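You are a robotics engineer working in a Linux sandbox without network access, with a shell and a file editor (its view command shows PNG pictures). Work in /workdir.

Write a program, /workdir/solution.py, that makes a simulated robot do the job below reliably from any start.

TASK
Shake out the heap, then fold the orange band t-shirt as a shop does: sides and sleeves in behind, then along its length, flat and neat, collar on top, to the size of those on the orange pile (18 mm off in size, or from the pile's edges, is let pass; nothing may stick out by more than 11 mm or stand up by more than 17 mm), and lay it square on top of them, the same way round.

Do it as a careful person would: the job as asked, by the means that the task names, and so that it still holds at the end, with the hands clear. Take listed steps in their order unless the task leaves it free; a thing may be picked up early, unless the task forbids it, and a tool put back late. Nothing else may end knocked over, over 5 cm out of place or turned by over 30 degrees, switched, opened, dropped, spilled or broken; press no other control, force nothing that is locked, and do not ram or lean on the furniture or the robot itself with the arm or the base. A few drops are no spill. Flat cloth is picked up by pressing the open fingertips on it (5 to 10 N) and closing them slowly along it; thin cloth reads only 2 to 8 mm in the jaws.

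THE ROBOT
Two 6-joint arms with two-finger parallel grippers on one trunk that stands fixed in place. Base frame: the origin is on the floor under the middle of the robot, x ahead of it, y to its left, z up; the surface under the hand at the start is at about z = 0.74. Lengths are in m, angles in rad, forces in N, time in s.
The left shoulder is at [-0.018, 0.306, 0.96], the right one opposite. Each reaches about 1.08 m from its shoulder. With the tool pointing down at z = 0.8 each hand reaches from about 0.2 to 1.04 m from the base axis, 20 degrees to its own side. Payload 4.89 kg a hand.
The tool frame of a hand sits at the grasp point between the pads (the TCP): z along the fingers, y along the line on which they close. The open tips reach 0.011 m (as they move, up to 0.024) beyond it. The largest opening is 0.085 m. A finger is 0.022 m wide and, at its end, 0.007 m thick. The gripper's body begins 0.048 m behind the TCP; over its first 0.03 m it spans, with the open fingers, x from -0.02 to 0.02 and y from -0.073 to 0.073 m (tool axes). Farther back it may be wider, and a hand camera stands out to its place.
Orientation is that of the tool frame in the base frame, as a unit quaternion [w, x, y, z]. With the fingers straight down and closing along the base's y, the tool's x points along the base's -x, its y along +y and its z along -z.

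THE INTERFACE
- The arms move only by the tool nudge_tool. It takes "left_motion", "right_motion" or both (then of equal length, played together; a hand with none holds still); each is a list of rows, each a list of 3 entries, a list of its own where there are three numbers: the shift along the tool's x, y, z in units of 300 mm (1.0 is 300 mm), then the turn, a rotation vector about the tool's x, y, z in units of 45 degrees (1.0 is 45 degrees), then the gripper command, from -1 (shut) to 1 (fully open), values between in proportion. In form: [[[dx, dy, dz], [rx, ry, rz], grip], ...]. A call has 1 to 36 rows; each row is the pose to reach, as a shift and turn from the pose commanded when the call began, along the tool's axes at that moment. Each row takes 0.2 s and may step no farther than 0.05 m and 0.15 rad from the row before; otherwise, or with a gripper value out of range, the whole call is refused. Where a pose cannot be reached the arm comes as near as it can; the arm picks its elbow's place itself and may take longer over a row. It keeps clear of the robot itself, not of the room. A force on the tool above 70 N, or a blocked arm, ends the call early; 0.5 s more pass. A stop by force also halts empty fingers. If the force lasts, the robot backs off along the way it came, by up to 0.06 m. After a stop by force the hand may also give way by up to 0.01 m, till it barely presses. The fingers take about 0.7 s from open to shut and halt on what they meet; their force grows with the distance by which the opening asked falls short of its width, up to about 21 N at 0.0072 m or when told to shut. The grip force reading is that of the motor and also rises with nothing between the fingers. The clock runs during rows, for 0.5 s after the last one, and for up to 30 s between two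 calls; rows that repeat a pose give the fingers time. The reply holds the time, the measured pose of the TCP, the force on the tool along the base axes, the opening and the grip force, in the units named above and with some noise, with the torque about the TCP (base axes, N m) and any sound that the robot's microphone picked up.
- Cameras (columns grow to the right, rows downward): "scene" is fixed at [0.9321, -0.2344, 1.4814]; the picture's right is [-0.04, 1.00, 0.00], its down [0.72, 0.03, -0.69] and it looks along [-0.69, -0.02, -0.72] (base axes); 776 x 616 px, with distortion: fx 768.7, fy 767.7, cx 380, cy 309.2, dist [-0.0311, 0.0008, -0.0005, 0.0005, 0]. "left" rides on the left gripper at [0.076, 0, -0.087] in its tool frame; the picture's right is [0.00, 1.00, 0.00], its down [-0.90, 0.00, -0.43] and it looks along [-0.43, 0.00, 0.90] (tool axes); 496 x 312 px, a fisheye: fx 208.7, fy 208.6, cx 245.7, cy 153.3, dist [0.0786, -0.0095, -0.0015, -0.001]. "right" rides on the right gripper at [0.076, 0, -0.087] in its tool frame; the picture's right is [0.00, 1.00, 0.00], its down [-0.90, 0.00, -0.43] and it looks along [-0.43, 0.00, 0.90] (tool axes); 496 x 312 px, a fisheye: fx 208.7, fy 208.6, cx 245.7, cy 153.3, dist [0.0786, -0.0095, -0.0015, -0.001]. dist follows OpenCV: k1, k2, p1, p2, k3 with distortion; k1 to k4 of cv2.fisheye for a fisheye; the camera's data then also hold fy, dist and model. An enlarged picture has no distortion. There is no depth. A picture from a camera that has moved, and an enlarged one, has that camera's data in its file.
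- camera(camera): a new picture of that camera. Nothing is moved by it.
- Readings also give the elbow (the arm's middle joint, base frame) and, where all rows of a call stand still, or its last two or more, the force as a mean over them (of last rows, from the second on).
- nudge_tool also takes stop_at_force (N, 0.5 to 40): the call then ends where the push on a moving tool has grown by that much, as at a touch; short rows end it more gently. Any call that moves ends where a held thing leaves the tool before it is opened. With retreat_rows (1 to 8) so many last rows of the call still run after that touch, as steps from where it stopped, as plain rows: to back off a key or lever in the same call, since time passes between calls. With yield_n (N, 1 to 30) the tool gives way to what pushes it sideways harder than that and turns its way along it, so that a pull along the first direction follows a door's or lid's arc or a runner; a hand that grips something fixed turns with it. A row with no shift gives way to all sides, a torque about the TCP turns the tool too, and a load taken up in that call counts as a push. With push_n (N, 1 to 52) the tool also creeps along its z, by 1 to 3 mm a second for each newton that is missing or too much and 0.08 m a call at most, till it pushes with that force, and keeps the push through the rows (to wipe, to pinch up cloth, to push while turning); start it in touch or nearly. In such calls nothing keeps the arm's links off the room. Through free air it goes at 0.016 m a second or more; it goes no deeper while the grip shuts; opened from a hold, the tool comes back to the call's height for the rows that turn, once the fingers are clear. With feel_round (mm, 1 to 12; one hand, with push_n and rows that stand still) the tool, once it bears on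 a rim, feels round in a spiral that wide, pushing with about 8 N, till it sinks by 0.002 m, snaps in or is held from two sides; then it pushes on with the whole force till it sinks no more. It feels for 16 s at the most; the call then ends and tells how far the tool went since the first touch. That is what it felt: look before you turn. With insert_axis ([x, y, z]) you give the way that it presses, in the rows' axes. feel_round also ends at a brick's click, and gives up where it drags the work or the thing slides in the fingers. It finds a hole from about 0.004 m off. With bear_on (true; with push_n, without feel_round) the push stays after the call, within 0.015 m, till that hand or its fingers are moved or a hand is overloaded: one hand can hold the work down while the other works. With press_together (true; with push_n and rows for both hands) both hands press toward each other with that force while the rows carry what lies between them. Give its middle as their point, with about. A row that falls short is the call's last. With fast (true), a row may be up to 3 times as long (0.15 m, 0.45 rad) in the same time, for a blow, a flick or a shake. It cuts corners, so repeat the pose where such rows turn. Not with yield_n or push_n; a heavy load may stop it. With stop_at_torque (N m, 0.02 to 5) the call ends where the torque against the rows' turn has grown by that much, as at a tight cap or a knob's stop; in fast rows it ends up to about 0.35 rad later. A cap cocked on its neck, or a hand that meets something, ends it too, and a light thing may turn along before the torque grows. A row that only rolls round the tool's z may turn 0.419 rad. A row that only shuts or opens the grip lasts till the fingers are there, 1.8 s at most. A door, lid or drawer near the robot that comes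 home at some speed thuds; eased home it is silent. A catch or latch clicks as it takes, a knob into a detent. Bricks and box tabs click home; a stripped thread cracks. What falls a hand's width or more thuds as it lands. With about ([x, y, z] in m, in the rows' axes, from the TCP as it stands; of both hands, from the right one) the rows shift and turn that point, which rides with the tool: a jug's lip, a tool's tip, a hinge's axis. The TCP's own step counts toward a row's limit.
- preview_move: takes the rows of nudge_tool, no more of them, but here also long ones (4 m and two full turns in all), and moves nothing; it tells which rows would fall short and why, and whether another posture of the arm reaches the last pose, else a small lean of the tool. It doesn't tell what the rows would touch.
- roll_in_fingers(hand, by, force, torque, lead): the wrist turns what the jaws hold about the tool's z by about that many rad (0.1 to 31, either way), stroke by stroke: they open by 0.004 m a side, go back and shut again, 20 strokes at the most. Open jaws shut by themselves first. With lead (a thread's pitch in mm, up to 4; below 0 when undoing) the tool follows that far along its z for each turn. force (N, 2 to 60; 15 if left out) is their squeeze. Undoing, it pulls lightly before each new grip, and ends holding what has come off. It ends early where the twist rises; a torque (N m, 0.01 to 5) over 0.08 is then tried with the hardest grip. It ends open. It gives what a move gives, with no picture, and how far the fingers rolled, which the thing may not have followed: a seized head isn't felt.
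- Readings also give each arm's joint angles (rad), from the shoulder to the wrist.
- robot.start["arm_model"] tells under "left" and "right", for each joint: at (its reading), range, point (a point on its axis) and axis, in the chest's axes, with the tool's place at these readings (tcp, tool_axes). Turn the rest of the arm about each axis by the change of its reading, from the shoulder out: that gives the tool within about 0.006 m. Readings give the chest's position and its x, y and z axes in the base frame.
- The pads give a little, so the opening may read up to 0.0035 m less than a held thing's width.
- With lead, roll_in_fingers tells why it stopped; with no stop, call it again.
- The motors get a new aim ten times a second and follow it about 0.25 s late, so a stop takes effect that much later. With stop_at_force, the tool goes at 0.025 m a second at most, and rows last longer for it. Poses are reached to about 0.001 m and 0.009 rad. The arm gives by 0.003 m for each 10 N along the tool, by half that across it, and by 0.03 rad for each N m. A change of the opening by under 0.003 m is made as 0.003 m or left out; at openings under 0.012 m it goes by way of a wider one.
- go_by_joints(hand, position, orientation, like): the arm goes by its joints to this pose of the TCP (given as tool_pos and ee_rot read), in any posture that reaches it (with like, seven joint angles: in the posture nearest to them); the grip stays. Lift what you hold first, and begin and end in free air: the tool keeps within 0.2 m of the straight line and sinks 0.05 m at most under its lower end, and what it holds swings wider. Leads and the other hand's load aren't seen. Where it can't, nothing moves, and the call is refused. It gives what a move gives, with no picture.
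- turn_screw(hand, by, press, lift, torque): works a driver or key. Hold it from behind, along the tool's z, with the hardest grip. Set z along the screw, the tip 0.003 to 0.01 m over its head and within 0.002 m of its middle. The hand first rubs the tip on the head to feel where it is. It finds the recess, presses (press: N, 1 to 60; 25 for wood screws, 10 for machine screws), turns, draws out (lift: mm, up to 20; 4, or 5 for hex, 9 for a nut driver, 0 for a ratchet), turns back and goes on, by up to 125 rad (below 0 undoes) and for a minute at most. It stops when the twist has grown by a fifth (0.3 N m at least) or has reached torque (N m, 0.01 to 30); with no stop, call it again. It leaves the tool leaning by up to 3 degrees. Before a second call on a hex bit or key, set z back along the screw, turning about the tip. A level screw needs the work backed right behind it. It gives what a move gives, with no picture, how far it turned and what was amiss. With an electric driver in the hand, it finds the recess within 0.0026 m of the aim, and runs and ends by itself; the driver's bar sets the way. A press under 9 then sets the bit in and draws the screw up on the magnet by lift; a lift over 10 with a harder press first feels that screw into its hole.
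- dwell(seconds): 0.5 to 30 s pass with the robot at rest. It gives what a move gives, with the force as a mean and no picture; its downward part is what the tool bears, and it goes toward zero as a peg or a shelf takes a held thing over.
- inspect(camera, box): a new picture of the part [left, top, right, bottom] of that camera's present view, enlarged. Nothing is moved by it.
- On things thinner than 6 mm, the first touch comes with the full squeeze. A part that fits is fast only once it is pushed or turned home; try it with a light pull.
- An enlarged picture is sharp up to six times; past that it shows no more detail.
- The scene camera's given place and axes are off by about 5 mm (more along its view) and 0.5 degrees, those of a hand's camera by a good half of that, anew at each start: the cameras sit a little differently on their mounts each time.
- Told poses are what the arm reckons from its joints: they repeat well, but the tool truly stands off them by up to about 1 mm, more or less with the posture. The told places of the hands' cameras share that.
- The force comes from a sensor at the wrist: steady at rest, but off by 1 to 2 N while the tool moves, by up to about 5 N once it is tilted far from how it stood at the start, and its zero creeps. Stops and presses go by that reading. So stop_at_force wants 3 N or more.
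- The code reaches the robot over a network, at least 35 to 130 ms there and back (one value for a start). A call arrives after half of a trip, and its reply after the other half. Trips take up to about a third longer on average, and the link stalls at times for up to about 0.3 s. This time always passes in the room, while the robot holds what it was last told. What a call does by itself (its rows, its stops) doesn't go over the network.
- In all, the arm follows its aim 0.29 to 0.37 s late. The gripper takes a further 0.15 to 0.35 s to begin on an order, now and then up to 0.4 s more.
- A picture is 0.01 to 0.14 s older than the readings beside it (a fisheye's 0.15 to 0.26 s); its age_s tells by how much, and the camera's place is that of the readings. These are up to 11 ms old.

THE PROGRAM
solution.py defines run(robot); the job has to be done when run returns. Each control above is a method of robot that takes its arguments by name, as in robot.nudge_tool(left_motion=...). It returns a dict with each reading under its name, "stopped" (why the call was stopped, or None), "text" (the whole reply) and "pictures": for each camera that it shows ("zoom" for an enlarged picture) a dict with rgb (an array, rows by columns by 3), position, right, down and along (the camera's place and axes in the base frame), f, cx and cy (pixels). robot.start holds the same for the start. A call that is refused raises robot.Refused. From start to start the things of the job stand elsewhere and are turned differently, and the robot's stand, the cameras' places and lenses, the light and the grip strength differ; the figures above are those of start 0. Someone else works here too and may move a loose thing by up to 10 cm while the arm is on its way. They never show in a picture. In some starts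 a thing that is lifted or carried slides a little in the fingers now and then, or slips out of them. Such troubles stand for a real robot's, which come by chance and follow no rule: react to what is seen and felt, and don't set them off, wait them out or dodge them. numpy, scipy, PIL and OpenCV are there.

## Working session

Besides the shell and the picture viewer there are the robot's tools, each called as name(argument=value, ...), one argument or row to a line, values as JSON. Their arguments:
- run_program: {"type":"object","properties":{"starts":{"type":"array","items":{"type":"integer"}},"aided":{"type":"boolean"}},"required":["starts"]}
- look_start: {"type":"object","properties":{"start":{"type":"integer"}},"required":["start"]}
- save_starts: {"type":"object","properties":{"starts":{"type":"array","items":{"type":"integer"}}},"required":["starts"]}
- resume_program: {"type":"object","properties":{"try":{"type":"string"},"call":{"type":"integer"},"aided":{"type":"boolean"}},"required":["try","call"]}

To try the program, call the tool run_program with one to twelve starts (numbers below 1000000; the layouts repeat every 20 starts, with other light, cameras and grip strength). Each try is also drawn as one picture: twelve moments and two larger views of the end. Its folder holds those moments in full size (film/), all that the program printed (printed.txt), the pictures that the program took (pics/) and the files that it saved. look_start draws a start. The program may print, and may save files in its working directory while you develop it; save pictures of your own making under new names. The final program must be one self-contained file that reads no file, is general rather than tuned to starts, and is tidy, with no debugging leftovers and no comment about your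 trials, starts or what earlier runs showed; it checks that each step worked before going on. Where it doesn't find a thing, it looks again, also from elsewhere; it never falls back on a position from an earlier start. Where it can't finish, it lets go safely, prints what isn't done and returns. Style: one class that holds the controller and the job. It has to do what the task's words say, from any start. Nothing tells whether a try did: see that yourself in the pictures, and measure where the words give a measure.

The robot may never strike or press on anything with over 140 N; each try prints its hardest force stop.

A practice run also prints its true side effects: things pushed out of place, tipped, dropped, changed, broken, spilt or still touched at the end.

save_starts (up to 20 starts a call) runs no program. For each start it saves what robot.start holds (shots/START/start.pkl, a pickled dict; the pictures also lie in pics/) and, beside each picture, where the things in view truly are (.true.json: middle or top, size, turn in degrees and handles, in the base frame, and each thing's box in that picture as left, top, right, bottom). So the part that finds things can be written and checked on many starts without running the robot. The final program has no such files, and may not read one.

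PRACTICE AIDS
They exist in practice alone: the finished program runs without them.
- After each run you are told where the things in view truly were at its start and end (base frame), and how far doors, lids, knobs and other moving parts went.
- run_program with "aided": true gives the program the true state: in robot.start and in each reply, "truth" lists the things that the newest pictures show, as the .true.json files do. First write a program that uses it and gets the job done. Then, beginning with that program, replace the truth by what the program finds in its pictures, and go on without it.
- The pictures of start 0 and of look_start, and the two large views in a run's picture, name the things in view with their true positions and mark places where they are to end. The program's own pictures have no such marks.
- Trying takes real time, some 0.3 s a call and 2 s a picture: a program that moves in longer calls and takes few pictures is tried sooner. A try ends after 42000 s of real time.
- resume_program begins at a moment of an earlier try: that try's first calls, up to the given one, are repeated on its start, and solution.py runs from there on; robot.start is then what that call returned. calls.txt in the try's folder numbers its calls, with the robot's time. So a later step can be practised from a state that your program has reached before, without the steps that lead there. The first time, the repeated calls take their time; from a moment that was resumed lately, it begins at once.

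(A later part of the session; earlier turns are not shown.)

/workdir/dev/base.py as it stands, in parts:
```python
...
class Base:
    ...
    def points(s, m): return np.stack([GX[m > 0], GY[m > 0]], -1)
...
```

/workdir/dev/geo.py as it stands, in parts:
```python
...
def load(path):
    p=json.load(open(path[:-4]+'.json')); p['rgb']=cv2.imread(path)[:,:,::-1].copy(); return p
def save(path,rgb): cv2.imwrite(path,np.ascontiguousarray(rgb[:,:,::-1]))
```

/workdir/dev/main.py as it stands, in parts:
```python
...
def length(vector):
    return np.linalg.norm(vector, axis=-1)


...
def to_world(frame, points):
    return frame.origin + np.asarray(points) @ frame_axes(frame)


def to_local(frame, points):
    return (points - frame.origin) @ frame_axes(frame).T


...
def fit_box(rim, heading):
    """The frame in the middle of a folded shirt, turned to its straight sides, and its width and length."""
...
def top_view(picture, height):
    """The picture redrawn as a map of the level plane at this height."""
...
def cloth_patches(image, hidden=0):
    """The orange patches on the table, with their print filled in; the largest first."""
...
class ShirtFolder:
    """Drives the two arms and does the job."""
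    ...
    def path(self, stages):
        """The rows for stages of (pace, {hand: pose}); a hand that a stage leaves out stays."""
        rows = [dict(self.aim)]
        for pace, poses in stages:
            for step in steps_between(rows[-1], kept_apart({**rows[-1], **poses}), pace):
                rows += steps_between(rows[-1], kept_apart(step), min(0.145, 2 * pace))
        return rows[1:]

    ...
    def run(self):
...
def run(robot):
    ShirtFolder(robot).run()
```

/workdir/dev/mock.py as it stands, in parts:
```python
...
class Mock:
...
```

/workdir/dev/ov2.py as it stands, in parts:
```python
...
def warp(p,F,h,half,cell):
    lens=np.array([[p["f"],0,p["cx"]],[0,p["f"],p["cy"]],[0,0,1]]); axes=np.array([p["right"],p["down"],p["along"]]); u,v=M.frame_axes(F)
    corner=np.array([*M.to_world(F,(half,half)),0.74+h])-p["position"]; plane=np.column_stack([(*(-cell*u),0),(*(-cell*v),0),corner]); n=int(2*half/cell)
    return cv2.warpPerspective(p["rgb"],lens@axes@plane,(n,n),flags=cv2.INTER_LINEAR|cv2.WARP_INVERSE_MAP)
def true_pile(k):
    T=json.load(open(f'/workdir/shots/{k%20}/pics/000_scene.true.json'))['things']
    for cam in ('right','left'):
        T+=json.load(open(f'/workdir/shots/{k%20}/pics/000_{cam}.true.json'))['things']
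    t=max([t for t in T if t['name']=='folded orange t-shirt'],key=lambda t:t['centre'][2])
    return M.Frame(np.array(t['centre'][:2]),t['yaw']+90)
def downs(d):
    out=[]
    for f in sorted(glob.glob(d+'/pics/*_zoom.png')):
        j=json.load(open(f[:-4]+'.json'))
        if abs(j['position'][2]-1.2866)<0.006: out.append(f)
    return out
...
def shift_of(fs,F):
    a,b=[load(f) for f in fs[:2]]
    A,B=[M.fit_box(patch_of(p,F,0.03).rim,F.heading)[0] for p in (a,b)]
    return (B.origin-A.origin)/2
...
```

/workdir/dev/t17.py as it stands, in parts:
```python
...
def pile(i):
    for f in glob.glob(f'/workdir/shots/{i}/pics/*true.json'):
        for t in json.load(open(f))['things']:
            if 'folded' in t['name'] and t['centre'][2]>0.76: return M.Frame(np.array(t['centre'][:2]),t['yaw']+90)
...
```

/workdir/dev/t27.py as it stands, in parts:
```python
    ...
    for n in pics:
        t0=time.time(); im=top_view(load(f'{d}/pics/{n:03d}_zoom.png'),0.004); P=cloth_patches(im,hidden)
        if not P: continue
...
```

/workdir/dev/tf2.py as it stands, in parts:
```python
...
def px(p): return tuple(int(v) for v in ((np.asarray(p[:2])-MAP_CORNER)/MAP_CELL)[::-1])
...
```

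View /workdir/dev/o.png

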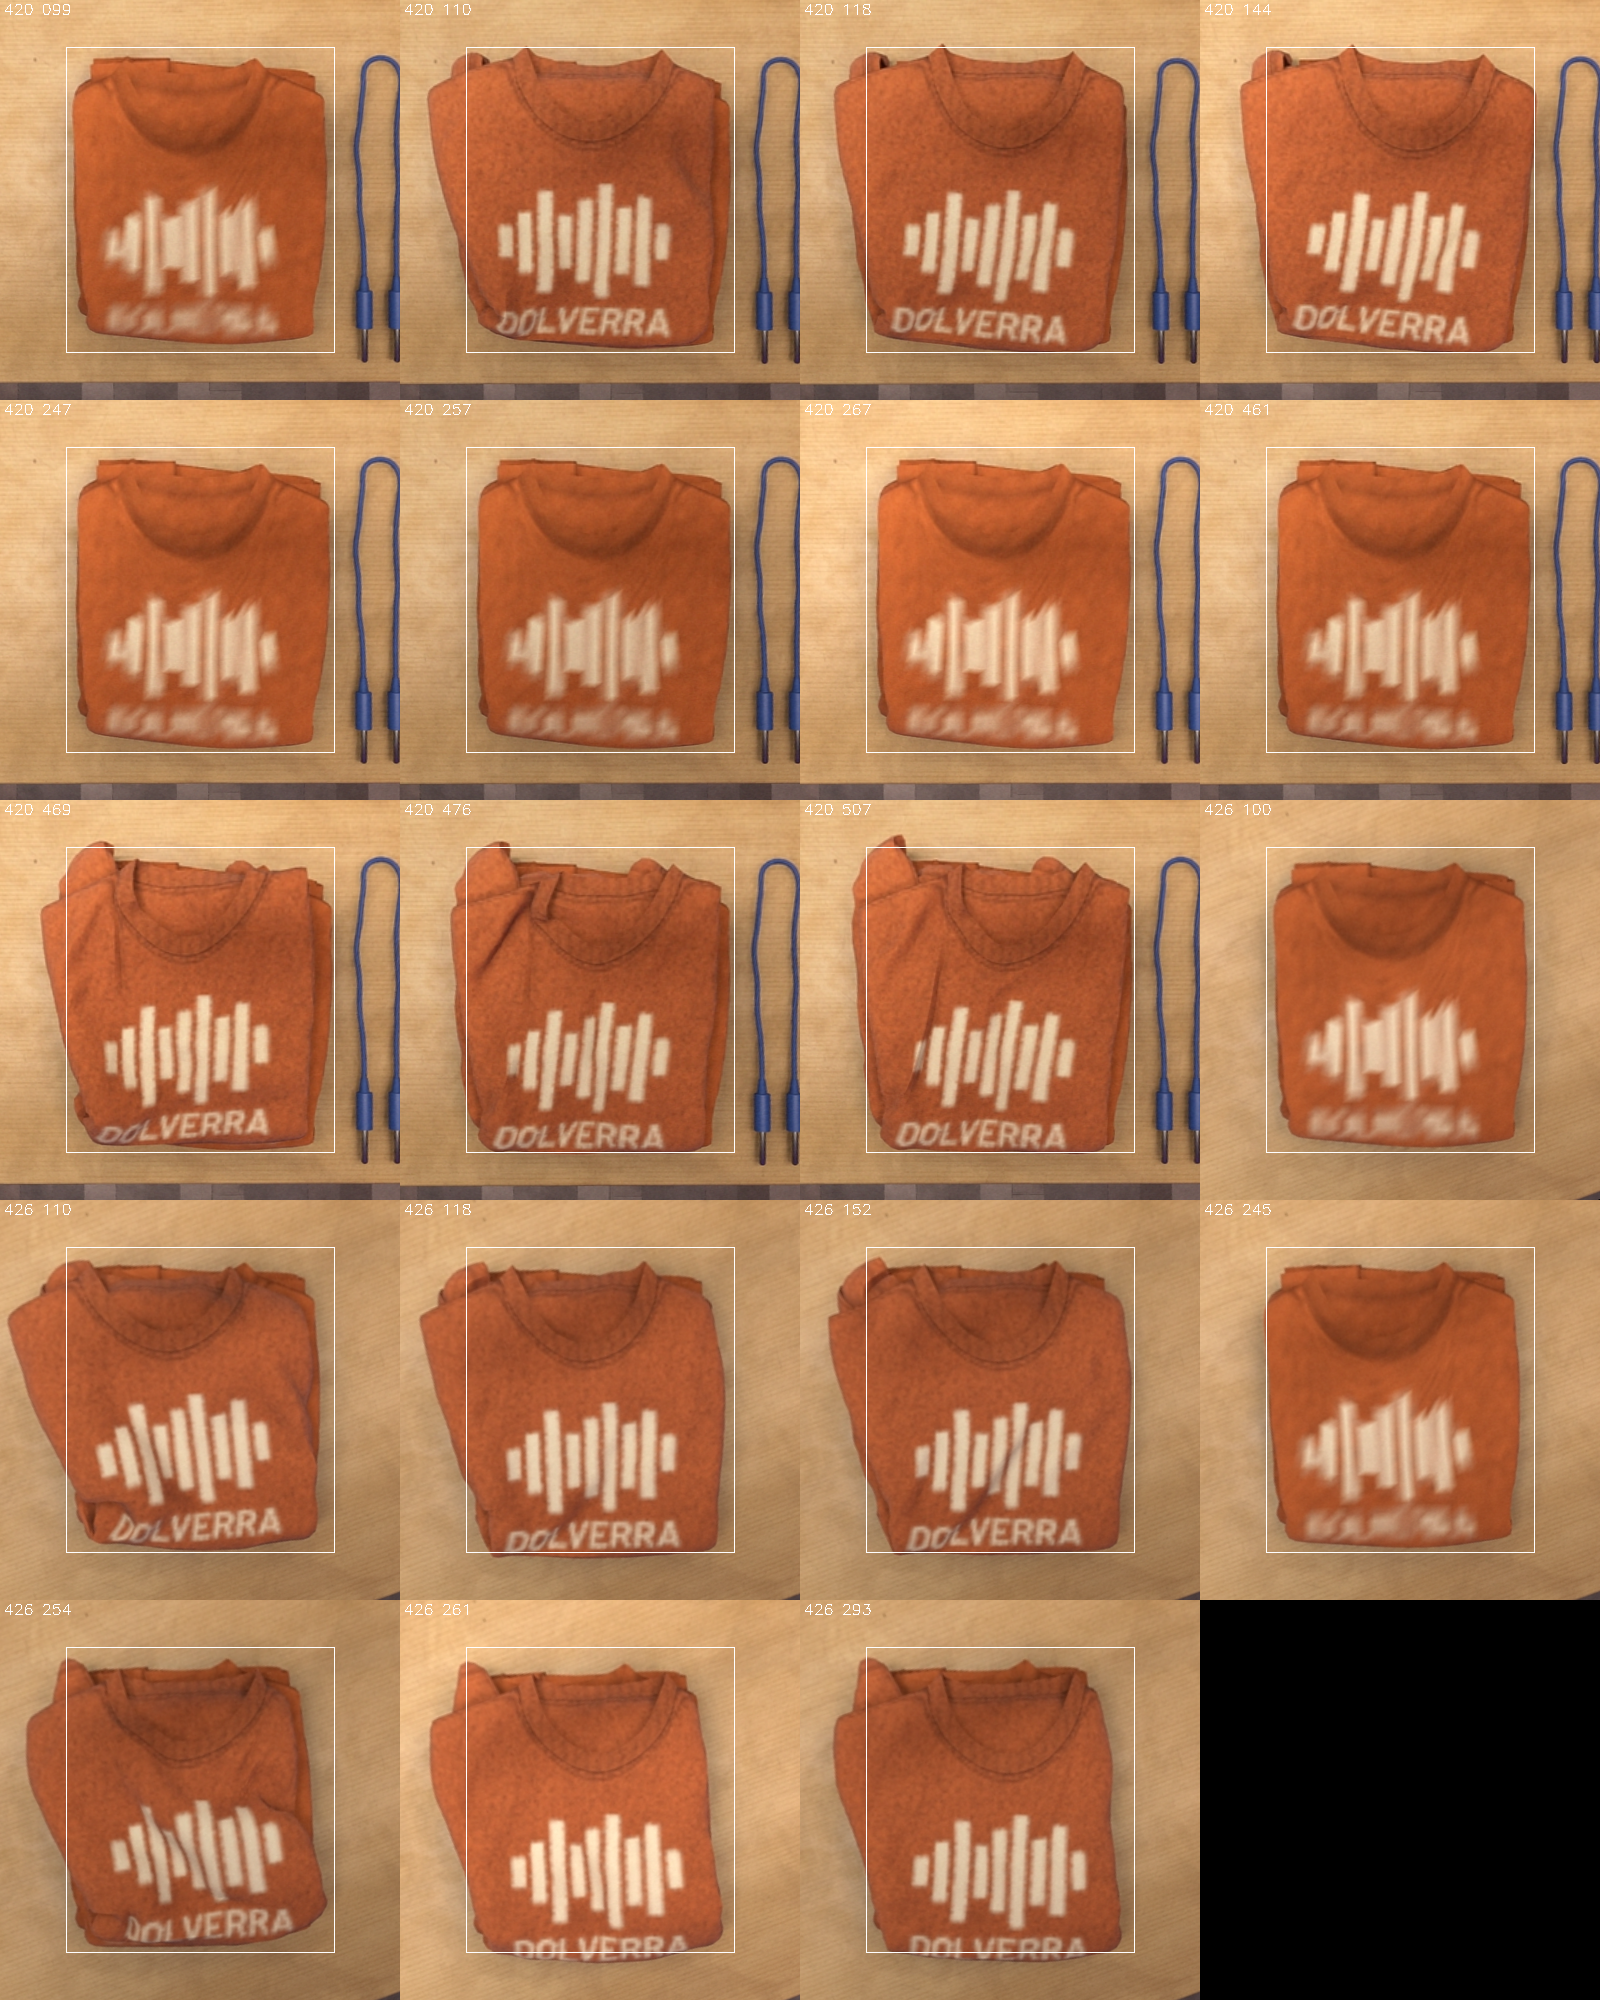

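```bash
cd /workdir; cat dev/t30.py; cat dev/mock.py | head -150; for s in 423 424 428 429 430 431 434 435 437 438; do python3 dev/ov2.py 018 4 0.0008 all $s; done
```

```text
# plain mock run of main.py (relief faked), optional redo
import sys,numpy as np; sys.path.insert(0,'/workdir/dev')
import mock, main as M
def one(i):
    M.relief=lambda pics,inside:(0.064,np.linspace(0,0.02 if i>=20 else 0.008,inside.sum()).astype('f4'))
    r=mock.Mock(i%20,M.PULL); texts=[]; rep=r.rep
    def rp(text=''):
        if text and 'preview' not in sys._getframe(1).f_code.co_name: texts.append(text[:90])
        return rep(text)
    r.rep=rp; f=M.ShirtFolder(r); take=f.take_off_pile
    def off(): take(); r.shape=1; print('taken off')
    f.take_off_pile=off; f.run(); print(i,round(r.t),texts,flush=True)
import multiprocessing as mp
with mp.Pool(2) as p: p.map(one,list(map(int,sys.argv[1:])),1)
import sys, os, pickle, json, glob, numpy as np, cv2, importlib.util
from scipy.spatial.transform import Rotation as Rot
sys.path.insert(0,'/workdir/dev')
from geo import *; from kin import *
import main as M
class Refused(Exception): pass
def W(o,h,P): return M.to_world(M.Frame(np.array(o),h),P)
SL=np.array([(.172,0),(.174,.27),(.275,.31),(.275,.335),(.1,.35)]); SL=np.vstack([SL,SL[::-1]*(-1,1)])
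PR=np.array([(.07,.235),(.07,.3),(-.07,.3),(-.07,.235)])
def states(i,pull):
    o=(0.68,-0.02); up=i%2
    S=[([(0.41,-0.26),(0.49,-0.43),(0.62,-0.39),(0.56,-0.24)],None),([(0.84,-0.63),(0.63,-0.2),(0.68,-0.06),(0.78,-0.2)],None)]
    if i%4==2: S+=[(W((0.84,-0.285),165,[(.285,0),(-.285,0),(-.29,.07),(-.2,.2),(-.02,.36),(.05,.33),(0.02,.2)]),None)]
    S+=[(W((0.501,-0.195),-15,SL),W((0.501,-0.195),-15,PR) if i%3==0 else None)]
    if up: S+=[(W(o,-90,M.SHIRT),W(o,-90,PR))]
    S+=[(W(o,-90,M.SHIRT),None),(W(o,-90,M.outline((1,))),None),(W(o,-90,M.outline((1,-1))),None),(W(np.add(o,(0,pull)),-90,np.clip(M.outline((1,-1)),(-1,0.228),(1,0.5))),None),(np.zeros((3,2)),None)]
    return S
class Mock:
    Refused=Refused
    def __init__(s,i,pull):
        s.start=pickle.load(open(f'/workdir/shots/{i}/start.pkl','rb')); s.i=i; s.t=0; s.st={}; s.shape=0; s.S=states(i,pull); s.rec=[]; s.shut=False
        for f in glob.glob(f'/workdir/shots/{i}/pics/*true.json'):
            for t in json.load(open(f))['things']:
                if 'folded' in t['name'] and t['centre'][2]>0.76: s.pile=t
        for h in SIDE:
            w,x,y,z=s.start[h+'_ee_rot']; s.st[h]=[np.array(s.start[h+'_tool_pos']),Rot.from_quat([x,y,z,w]).as_matrix(),1.0]
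    def rep(s,text=''):
        r=dict(time=s.t,stopped=None,text=text,pictures={},truth=[s.pile])
        for h,(p,R,g) in s.st.items():
            x,y,z,w=Rot.from_matrix(R).as_quat()
            r.update({h+'_tool_pos':list(p),h+'_ee_rot':[w,x,y,z],h+'_wrist_force':[0,0,0],h+'_grip_width':round(max(0.005,(g+1)*0.0425),4),h+'_finger_force':0})
        return r
    def check(s,ms,fast,long=False):
        txt=''; tr={}
        for h,m in ms.items():
            if m is None: continue
            assert 1<=len(m)<=36; p0,R0,_=s.st[h]; pp,RR=p0,R0; tr[h]=[]
            for i,(d,r,g) in enumerate(m):
                p=p0+R0@np.array(d)*0.3; R=R0@Rot.from_rotvec(np.array(r)*np.pi/4).as_matrix(); k=3 if fast else 1
                assert long or np.linalg.norm(p-pp)<=0.05*k and Rot.from_matrix(RR.T@R).magnitude()<=0.15*k and -1<=g<=1,(h,i)
                q=ik(h,p,R)
                if q is None or np.any(q[0]<RANGE[:,0]) or np.any(q[0]>RANGE[:,1]): txt+=f'{h} row {i} would fall short {np.round(p,2)} {None if q is None else np.round(q[0],2)};'
                if q is not None:
                    low=min(q[1][n][2]-0.74-0.058 for n in ('w1','w2','w3'))
                    if low<0.008: txt+=f'{h} row {i} short: wrist {low:.3f} over table;'
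                pp,RR=p,R; tr[h].append([p,R,g]); n=len(m)
        both=[{h:tr[h][i] if h in tr else s.st[h] for h in SIDE} for i in range(n)]
        cl=[M.clearance({h:M.Pose(*b[h]) for h in SIDE}) for b in both]
        if min(cl)<-0.006: txt+=f'would fall short: clearance {min(cl):.3f} row {np.argmin(cl)}'
        return txt,both
    def preview_move(s,left_motion=None,right_motion=None): return dict(text=s.check(dict(left=left_motion,right=right_motion),0,1)[0])
    def nudge_tool(s,left_motion=None,right_motion=None,fast=False,**kw):
        txt,both=s.check(dict(left=left_motion,right=right_motion),fast)
        if kw.get('stop_at_force'): both=both[:max(1,len(both)//3)]; txt=''
        s.st=dict(both[-1]); s.t+=len(both)*0.2+0.6; s.rec.append((sys._getframe(3).f_code.co_name+'<'+sys._getframe(4).f_code.co_name,both)); shut=any(v[2]<-0.8 for v in s.st.values())
        if s.shut and not shut: s.shape+=1
        s.shut=shut; r=s.rep(txt); r['stopped']='force' if kw.get('stop_at_force') else None; return r
    def dwell(s,seconds): s.t+=seconds; return s.rep()
    def tex(s,pile):
        im=np.full((550,600,3),(210,165,105),np.uint8); c=lambda P:np.array([[(y+1)/0.002,(x-0.15)/0.002] for x,y in P],np.int32); t=s.pile
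        a,b=s.S[min(s.shape,len(s.S)-1)] if not pile else (W(t['centre'][:2],t['yaw']+90,[(.107,.12),(-.107,.12),(-.107,-.12),(.107,-.12)]),W(t['centre'][:2],t['yaw']+90,PR-(0,.33)))
        cv2.fillPoly(im,[c(a)],(190,95,45))
        if b is not None: cv2.fillPoly(im,[c(b)],(230,210,170))
        return im
    def inspect(s,camera,box):
        if camera=='scene': r=s.rep(); r['pictures']['zoom']=s.start['pictures']['scene']; return r
        assert 0<=box[0]<box[2]<=496 and 0<=box[1]<box[3]<=312,box
        p,R,_=s.st[camera]; ax=np.array([[0,1,0],[-0.903,0,-0.43],[-0.43,0,0.903]])@R.T; pos=p+R@[0.076,0,-0.087]
        u,v=(box[0]+box[2])/2-246,(box[1]+box[3])/2-154; r=np.hypot(u,v)+1e-9; t=r/212
        al=np.array([np.sin(t)*u/r,np.sin(t)*v/r,np.cos(t)])@ax; ri=np.cross(ax[1],al); ri/=np.linalg.norm(ri); dn=np.cross(al,ri)
        f=248/np.tan(max(box[2]-box[0],box[3]-box[1])/2/210); U,V=np.meshgrid(np.arange(496.)-248,np.arange(496.)-248); D=U[...,None]/f*ri+V[...,None]/f*dn+al; ims=[]
        for pile,z in ((0,0.745),(1,0.77)):
            P=pos+R@[0.003,-0.004,0]+D*((z-pos[2])/D[...,2])[...,None]; ims.append(cv2.remap(s.tex(pile),((P[...,1]+1)/0.002).astype('f4'),((P[...,0]-0.15)/0.002).astype('f4'),1))
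        rgb=np.where((ims[1][...,1:2]!=165),ims[1],ims[0])
        r=s.rep(); r['pictures']['zoom']=dict(rgb=rgb,position=pos,right=ri,down=dn,along=al,f=f,cx=248,cy=248); return r
def one(k):
    d=f'/tmp/mock/m_start{k}'; os.system(f'rm -rf {d}; mkdir -p {d}'); os.chdir(d)
    sp=importlib.util.spec_from_file_location('sol','/workdir/solution.py'); m=importlib.util.module_from_spec(sp); sp.loader.exec_module(m)
    r=Mock(k%20,M.PULL); m.run(r); pickle.dump(r.rec,open('rec.pkl','wb')); L=open('log.txt').readlines()
    print(k,'t',round(r.t,1),''.join({'shake_by_tip':'1','lay_by_tips':'2','lay_by_hem':'H','fold_side':'f','crease_sides':'c','smooth':'s','fold_length':'L','stack':'P'}.get(l.split()[2],'.') for l in L if '==' in l),[' '.join(L[i-1].split()[3:5])+l[7:110].replace('would fall short','').strip() for i,l in enumerate(L) if 'short' in l or 'FAIL' in l],flush=True)
if __name__=='__main__':
    import multiprocessing as mp
    with mp.Pool(2) as p: p.map(one,list(map(int,sys.argv[1:])),1)
423 100 hd 17 ext [-100. -113.] [103. 115.] box [2. 1.] 0.0 [201. 224.]
423 111 hd 17 ext [-109. -114.] [124. 130.] box [7. 5.] 0.6 [225. 237.]
423 119 hd 17 ext [-108. -115.] [119. 127.] box [7. 5.] -1.6 [223. 233.]
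423 135 hd 17 ext [-107. -115.] [122. 127.] box [8. 4.] -1.4 [224. 234.]
424 124 hd 11 ext [-108. -115.] [ 94. 111.] box [-7. -2.] -0.4 [199. 222.]
424 134 hd 11 ext [-104. -119.] [102. 125.] box [0. 2.] -1.6 [201. 235.]
424 142 hd 11 ext [-102. -127.] [104. 122.] box [ 2. -3.] -1.4 [202. 241.]
424 175 hd 11 ext [-105. -125.] [101. 126.] box [-1.  1.] -1.6 [203. 243.]
428 099 hd -16 ext [ -99. -113.] [102. 112.] box [ 1. -0.] 0.2 [198. 222.]
428 110 hd -16 ext [ -98. -117.] [129. 116.] box [ 8. -4.] 6.6 [220. 237.]
428 118 hd -16 ext [-103. -127.] [120. 115.] box [ 7. -9.] 2.0 [218. 236.]
428 151 hd -16 ext [-101. -126.] [124. 113.] box [10. -8.] 1.4 [221. 236.]
429 134 hd -6 ext [-100. -112.] [100. 113.] box [-0.  1.] -0.1 [198. 221.]
429 143 hd -6 ext [-100. -110.] [115. 131.] box [5. 8.] 3.6 [212. 230.]
429 151 hd -6 ext [-106. -117.] [111. 131.] box [3. 2.] 1.1 [212. 235.]
429 183 hd -6 ext [-106. -120.] [113. 133.] box [4. 3.] 0.9 [214. 238.]
429 275 hd -6 ext [-101. -112.] [100. 114.] box [-0.  1.] -0.2 [198. 221.]
429 284 hd -6 ext [-100. -114.] [125. 113.] box [ 5. -1.] 5.5 [216. 230.]
429 290 hd -6 ext [-100. -115.] [115. 117.] box [ 5. -1.] 3.5 [211. 230.]
429 322 hd -6 ext [ -98. -115.] [117. 117.] box [ 7. -0.] 3.0 [210. 230.]
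430 099 hd -5 ext [ -97. -108.] [ 99. 111.] box [1. 2.] -0.1 [194. 217.]
430 109 hd -5 ext [ -98. -112.] [111. 124.] box [5. 3.] 2.2 [204. 228.]
430 117 hd -5 ext [ -97. -118.] [112. 124.] box [7. 1.] 0.4 [206. 235.]
430 151 hd -5 ext [ -98. -117.] [114. 124.] box [8. 2.] 0.1 [209. 234.]
431 099 hd 0 ext [-102. -115.] [100. 113.] box [ 0. -1.] -1.0 [201. 225.]
431 110 hd 0 ext [ -98. -115.] [116. 133.] box [7. 3.] 2.3 [211. 240.]
431 118 hd 0 ext [-100. -129.] [114. 127.] box [ 8. -6.] 0.5 [212. 248.]
431 151 hd 0 ext [-102. -127.] [114. 129.] box [ 6. -4.] 0.3 [212. 247.]
434 254 hd -7 ext [ -98. -113.] [103. 112.] box [ 3. -0.] -0.3 [198. 221.]
434 263 hd -7 ext [ -96. -112.] [131. 114.] box [11. -0.] 7.2 [222. 236.]
434 270 hd -7 ext [-103. -123.] [128. 111.] box [ 7. -6.] 5.4 [224. 241.]
434 294 hd -7 ext [-102. -123.] [128. 112.] box [ 9. -6.] 4.6 [225. 240.]
434 394 hd -7 ext [-101. -115.] [ 99. 110.] box [-1. -2.] -0.3 [198. 220.]
434 402 hd -7 ext [ -99. -122.] [120. 110.] box [ 8. -7.] 2.5 [214. 232.]
434 409 hd -7 ext [-104. -132.] [115. 108.] box [  6. -11.] -1.6 [215. 232.]
434 440 hd -7 ext [-104. -131.] [116. 110.] box [  8. -10.] -1.7 [217. 232.]
435 098 hd 15 ext [-104. -112.] [100. 114.] box [-2.  1.] 0.1 [200. 223.]
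435 109 hd 15 ext [-101. -115.] [107. 133.] box [2. 8.] 1.1 [204. 244.]
435 116 hd 15 ext [-101. -114.] [106. 134.] box [2. 7.] 0.7 [204. 239.]
435 132 hd 15 ext [ -97. -115.] [110. 135.] box [6. 7.] 0.7 [204. 239.]
437 088 hd -16 ext [-101. -116.] [100. 111.] box [-1. -2.] -0.8 [199. 222.]
437 099 hd -16 ext [-100. -116.] [115. 130.] box [6. 3.] 3.8 [212. 239.]
437 107 hd -16 ext [-100. -129.] [112. 123.] box [ 6. -5.] 2.2 [210. 248.]
437 117 hd -16 ext [ -99. -127.] [113. 125.] box [ 6. -2.] 2.5 [210. 250.]
438 119 hd 19 ext [-102. -116.] [ 98. 112.] box [-2. -2.] -0.9 [199. 222.]
438 130 hd 19 ext [-104. -122.] [108. 115.] box [ 1. -4.] 0.2 [207. 234.]
438 136 hd 19 ext [-103. -130.] [109. 114.] box [ 2. -7.] 0.3 [208. 239.]
438 154 hd 19 ext [-101. -129.] [111. 115.] box [ 5. -7.] -0.3 [209. 239.]
```

```bash
cd /workdir; cat > dev/t31.py <<'EOF'
# after-lay pictures with slant
import sys,glob,json,cv2,numpy as np
sys.path.insert(0,'/workdir/dev')
import main as M
from ov2 import *
L=[(420,110),(420,469),(426,110),(426,254),(428,110),(429,143),(429,284),(430,109),(431,110),(434,263),(434,402),(437,99),(423,111),(424,134),(435,109),(438,130)]
out=[];half,cell=0.16,0.0008
for k,n in L:
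    d=f'/workdir/runs/018_start{k}'; F=true_pile(k); fs=downs(d); e=shift_of(fs,F)
    f=f'{d}/pics/{n:03d}_zoom.png'; p=load(f); p['position']=np.array(p['position'])+(*e,0)
    im=warp(p,F,0.06,half,cell); px=lambda P:np.round((half-M.to_local(F,np.array(P)[:,:2]))/cell).astype(np.int32)
    cv2.polylines(im,[px(M.to_world(F,np.array([(1,1),(1,-1),(-1,-1),(-1,1)])*(0.1075,0.122)))],True,(255,255,255))
    cv2.putText(im,f'{k} {n} {np.round(F.origin,2)} {F.heading:.0f}',(3,14),0,0.5,(255,255,255),1); out.append(im)
cols=4
save('/workdir/dev/o.png',np.vstack([np.hstack(out[i:i+cols]) for i in range(0,len(out),cols)]))
EOF
python3 dev/t31.py
cat > dev/t32.py <<'EOF'
import sys,numpy as np,inspect,re; sys.path.insert(0,'/workdir/dev')
import mock, main as M
def one(i):
    M.relief=lambda pics,inside:(0.064,np.linspace(0,0.008,inside.sum()).astype('f4'))
    r=mock.Mock(i%20,M.PULL); f=M.ShirtFolder(r); sh=f.still_holding; seen=[]
    def s(h):
        L=sys._getframe(1).f_locals
        if 'slant' in L and not seen: seen.append((i,np.round(f.pile.origin,2),round(f.pile.heading),'slant',L['slant'],'too_far',round(L['too_far'],3),'ahead',round(L['ahead'],3),'hanging',round(L['hanging'],3),'drop',round(L['drop'],3)))
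        sh(h)
    f.still_holding=s
    import io,contextlib
    with contextlib.redirect_stdout(io.StringIO()): f.run()
    print(*seen[0],flush=True)
import multiprocessing as mp
with mp.Pool(2) as p: p.map(one,list(map(int,sys.argv[1:])),1)
EOF
time python3 dev/t32.py $(seq 0 19) | sort -n; nproc
```

```text
0 [ 0.42 -0.71] 0 slant 15 too_far 0.02 ahead 0.215 hanging 0.236 drop 0.218
1 [ 0.45 -0.67] 7 slant 8 too_far 0 ahead 0.213 hanging 0.229 drop 0.218
2 [ 0.44 -0.62] 0 slant 0 too_far 0 ahead 0.206 hanging 0.218 drop 0.218
3 [ 0.45 -0.65] 17 slant 0 too_far 0.002 ahead 0.206 hanging 0.218 drop 0.218
4 [ 0.48 -0.65] 11 slant 5 too_far 0 ahead 0.21 hanging 0.225 drop 0.218
5 [ 0.48 -0.61] -12 slant 14 too_far 0 ahead 0.215 hanging 0.235 drop 0.218
6 [ 0.48 -0.62] -20 slant 22 too_far 0 ahead 0.214 hanging 0.239 drop 0.218
7 [ 0.44 -0.64] 4 slant 2 too_far 0 ahead 0.208 hanging 0.221 drop 0.218
8 [ 0.45 -0.63] -16 slant 17 too_far 0 ahead 0.215 hanging 0.237 drop 0.218
9 [ 0.43 -0.68] -6 slant 19 too_far 0 ahead 0.215 hanging 0.238 drop 0.218
10 [ 0.46 -0.65] -5 slant 13 too_far 0 ahead 0.215 hanging 0.234 drop 0.218
11 [ 0.45 -0.68] 0 slant 16 too_far 0 ahead 0.215 hanging 0.236 drop 0.218
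12 [ 0.43 -0.64] -14 slant 15 too_far 0 ahead 0.215 hanging 0.236 drop 0.218
13 [ 0.49 -0.63] 22 slant 0 too_far 0.0 ahead 0.206 hanging 0.218 drop 0.218
14 [ 0.46 -0.66] -7 slant 19 too_far 0 ahead 0.215 hanging 0.238 drop 0.218
15 [ 0.49 -0.64] 15 slant 0 too_far 0 ahead 0.206 hanging 0.218 drop 0.218
16 [ 0.45 -0.63] -5 slant 9 too_far 0 ahead 0.213 hanging 0.23 drop 0.218
17 [ 0.44 -0.64] -16 slant 17 too_far 0 ahead 0.215 hanging 0.237 drop 0.218
18 [ 0.5  -0.63] 19 slant 0 too_far 0 ahead 0.206 hanging 0.218 drop 0.218
19 [ 0.48 -0.64] 19 slant 0 too_far 0 ahead 0.206 hanging 0.218 drop 0.218
2
real	0m40.112s
user	1m11.154s
sys	0m4.268s
```

View /workdir/dev/o.png

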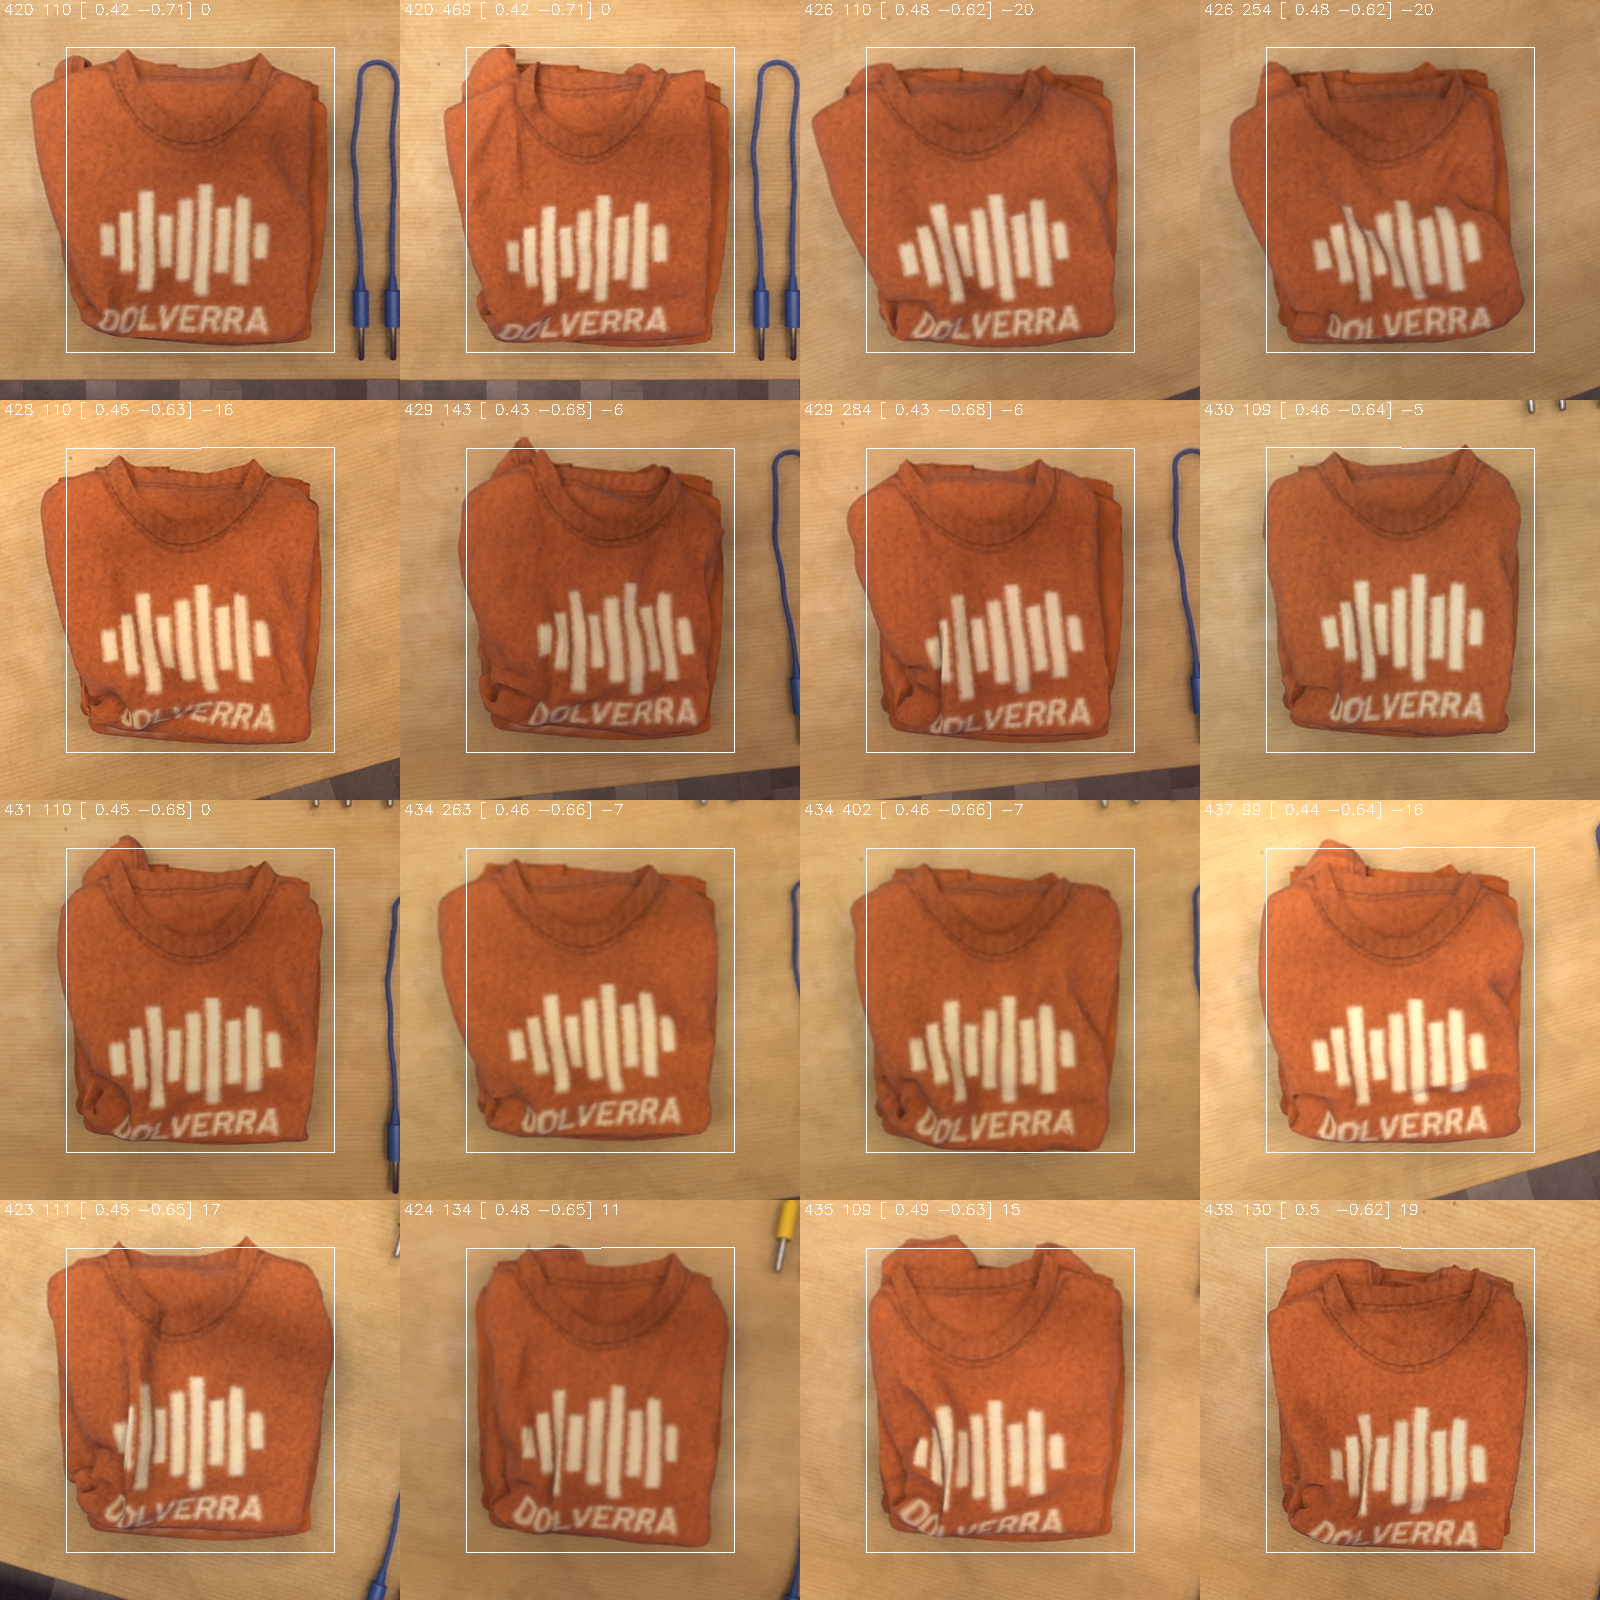

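```bash
cd /workdir; cat > dev/t33.py <<'EOF'
# table state before the carry, in its own frame
import sys,glob,json,cv2,numpy as np
sys.path.insert(0,'/workdir/dev')
import main as M
from ov2 import *
L=[(420,110),(420,469),(426,110),(426,254),(428,110),(429,143),(429,284),(430,109),(431,110),(434,263),(434,402),(437,99),(423,111),(424,134),(435,109),(438,130)]
out=[];half,cell=0.16,0.0008
for k,n in L:
    d=f'/workdir/runs/018_start{k}'; F=true_pile(k); fs=downs(d); e=shift_of(fs,F)
    allf=sorted(glob.glob(d+'/pics/*_zoom.png')); i=allf.index(f'{d}/pics/{n:03d}_zoom.png'); f=allf[i-2]
    p=load(f); p['position']=np.array(p['position'])+(*e,0)
    q=min(M.cloth_patches(M.top_view(p,0.012)),key=lambda q:M.length(q.points.mean(0)-(0.68,-0.25)))
    G,size=M.fit_box(q.rim,-90)
    im=warp(p,G,0.012,half,cell)
    cv2.putText(im,f'{k} {n} {np.round(1000*size)} {G.heading:.0f}',(3,14),0,0.5,(255,255,255),1); out.append(im)
cols=4
save('/workdir/dev/o.png',np.vstack([np.hstack(out[i:i+cols]) for i in range(0,len(out),cols)]))
EOF
python3 dev/t33.py
```

```text
(no output)
```

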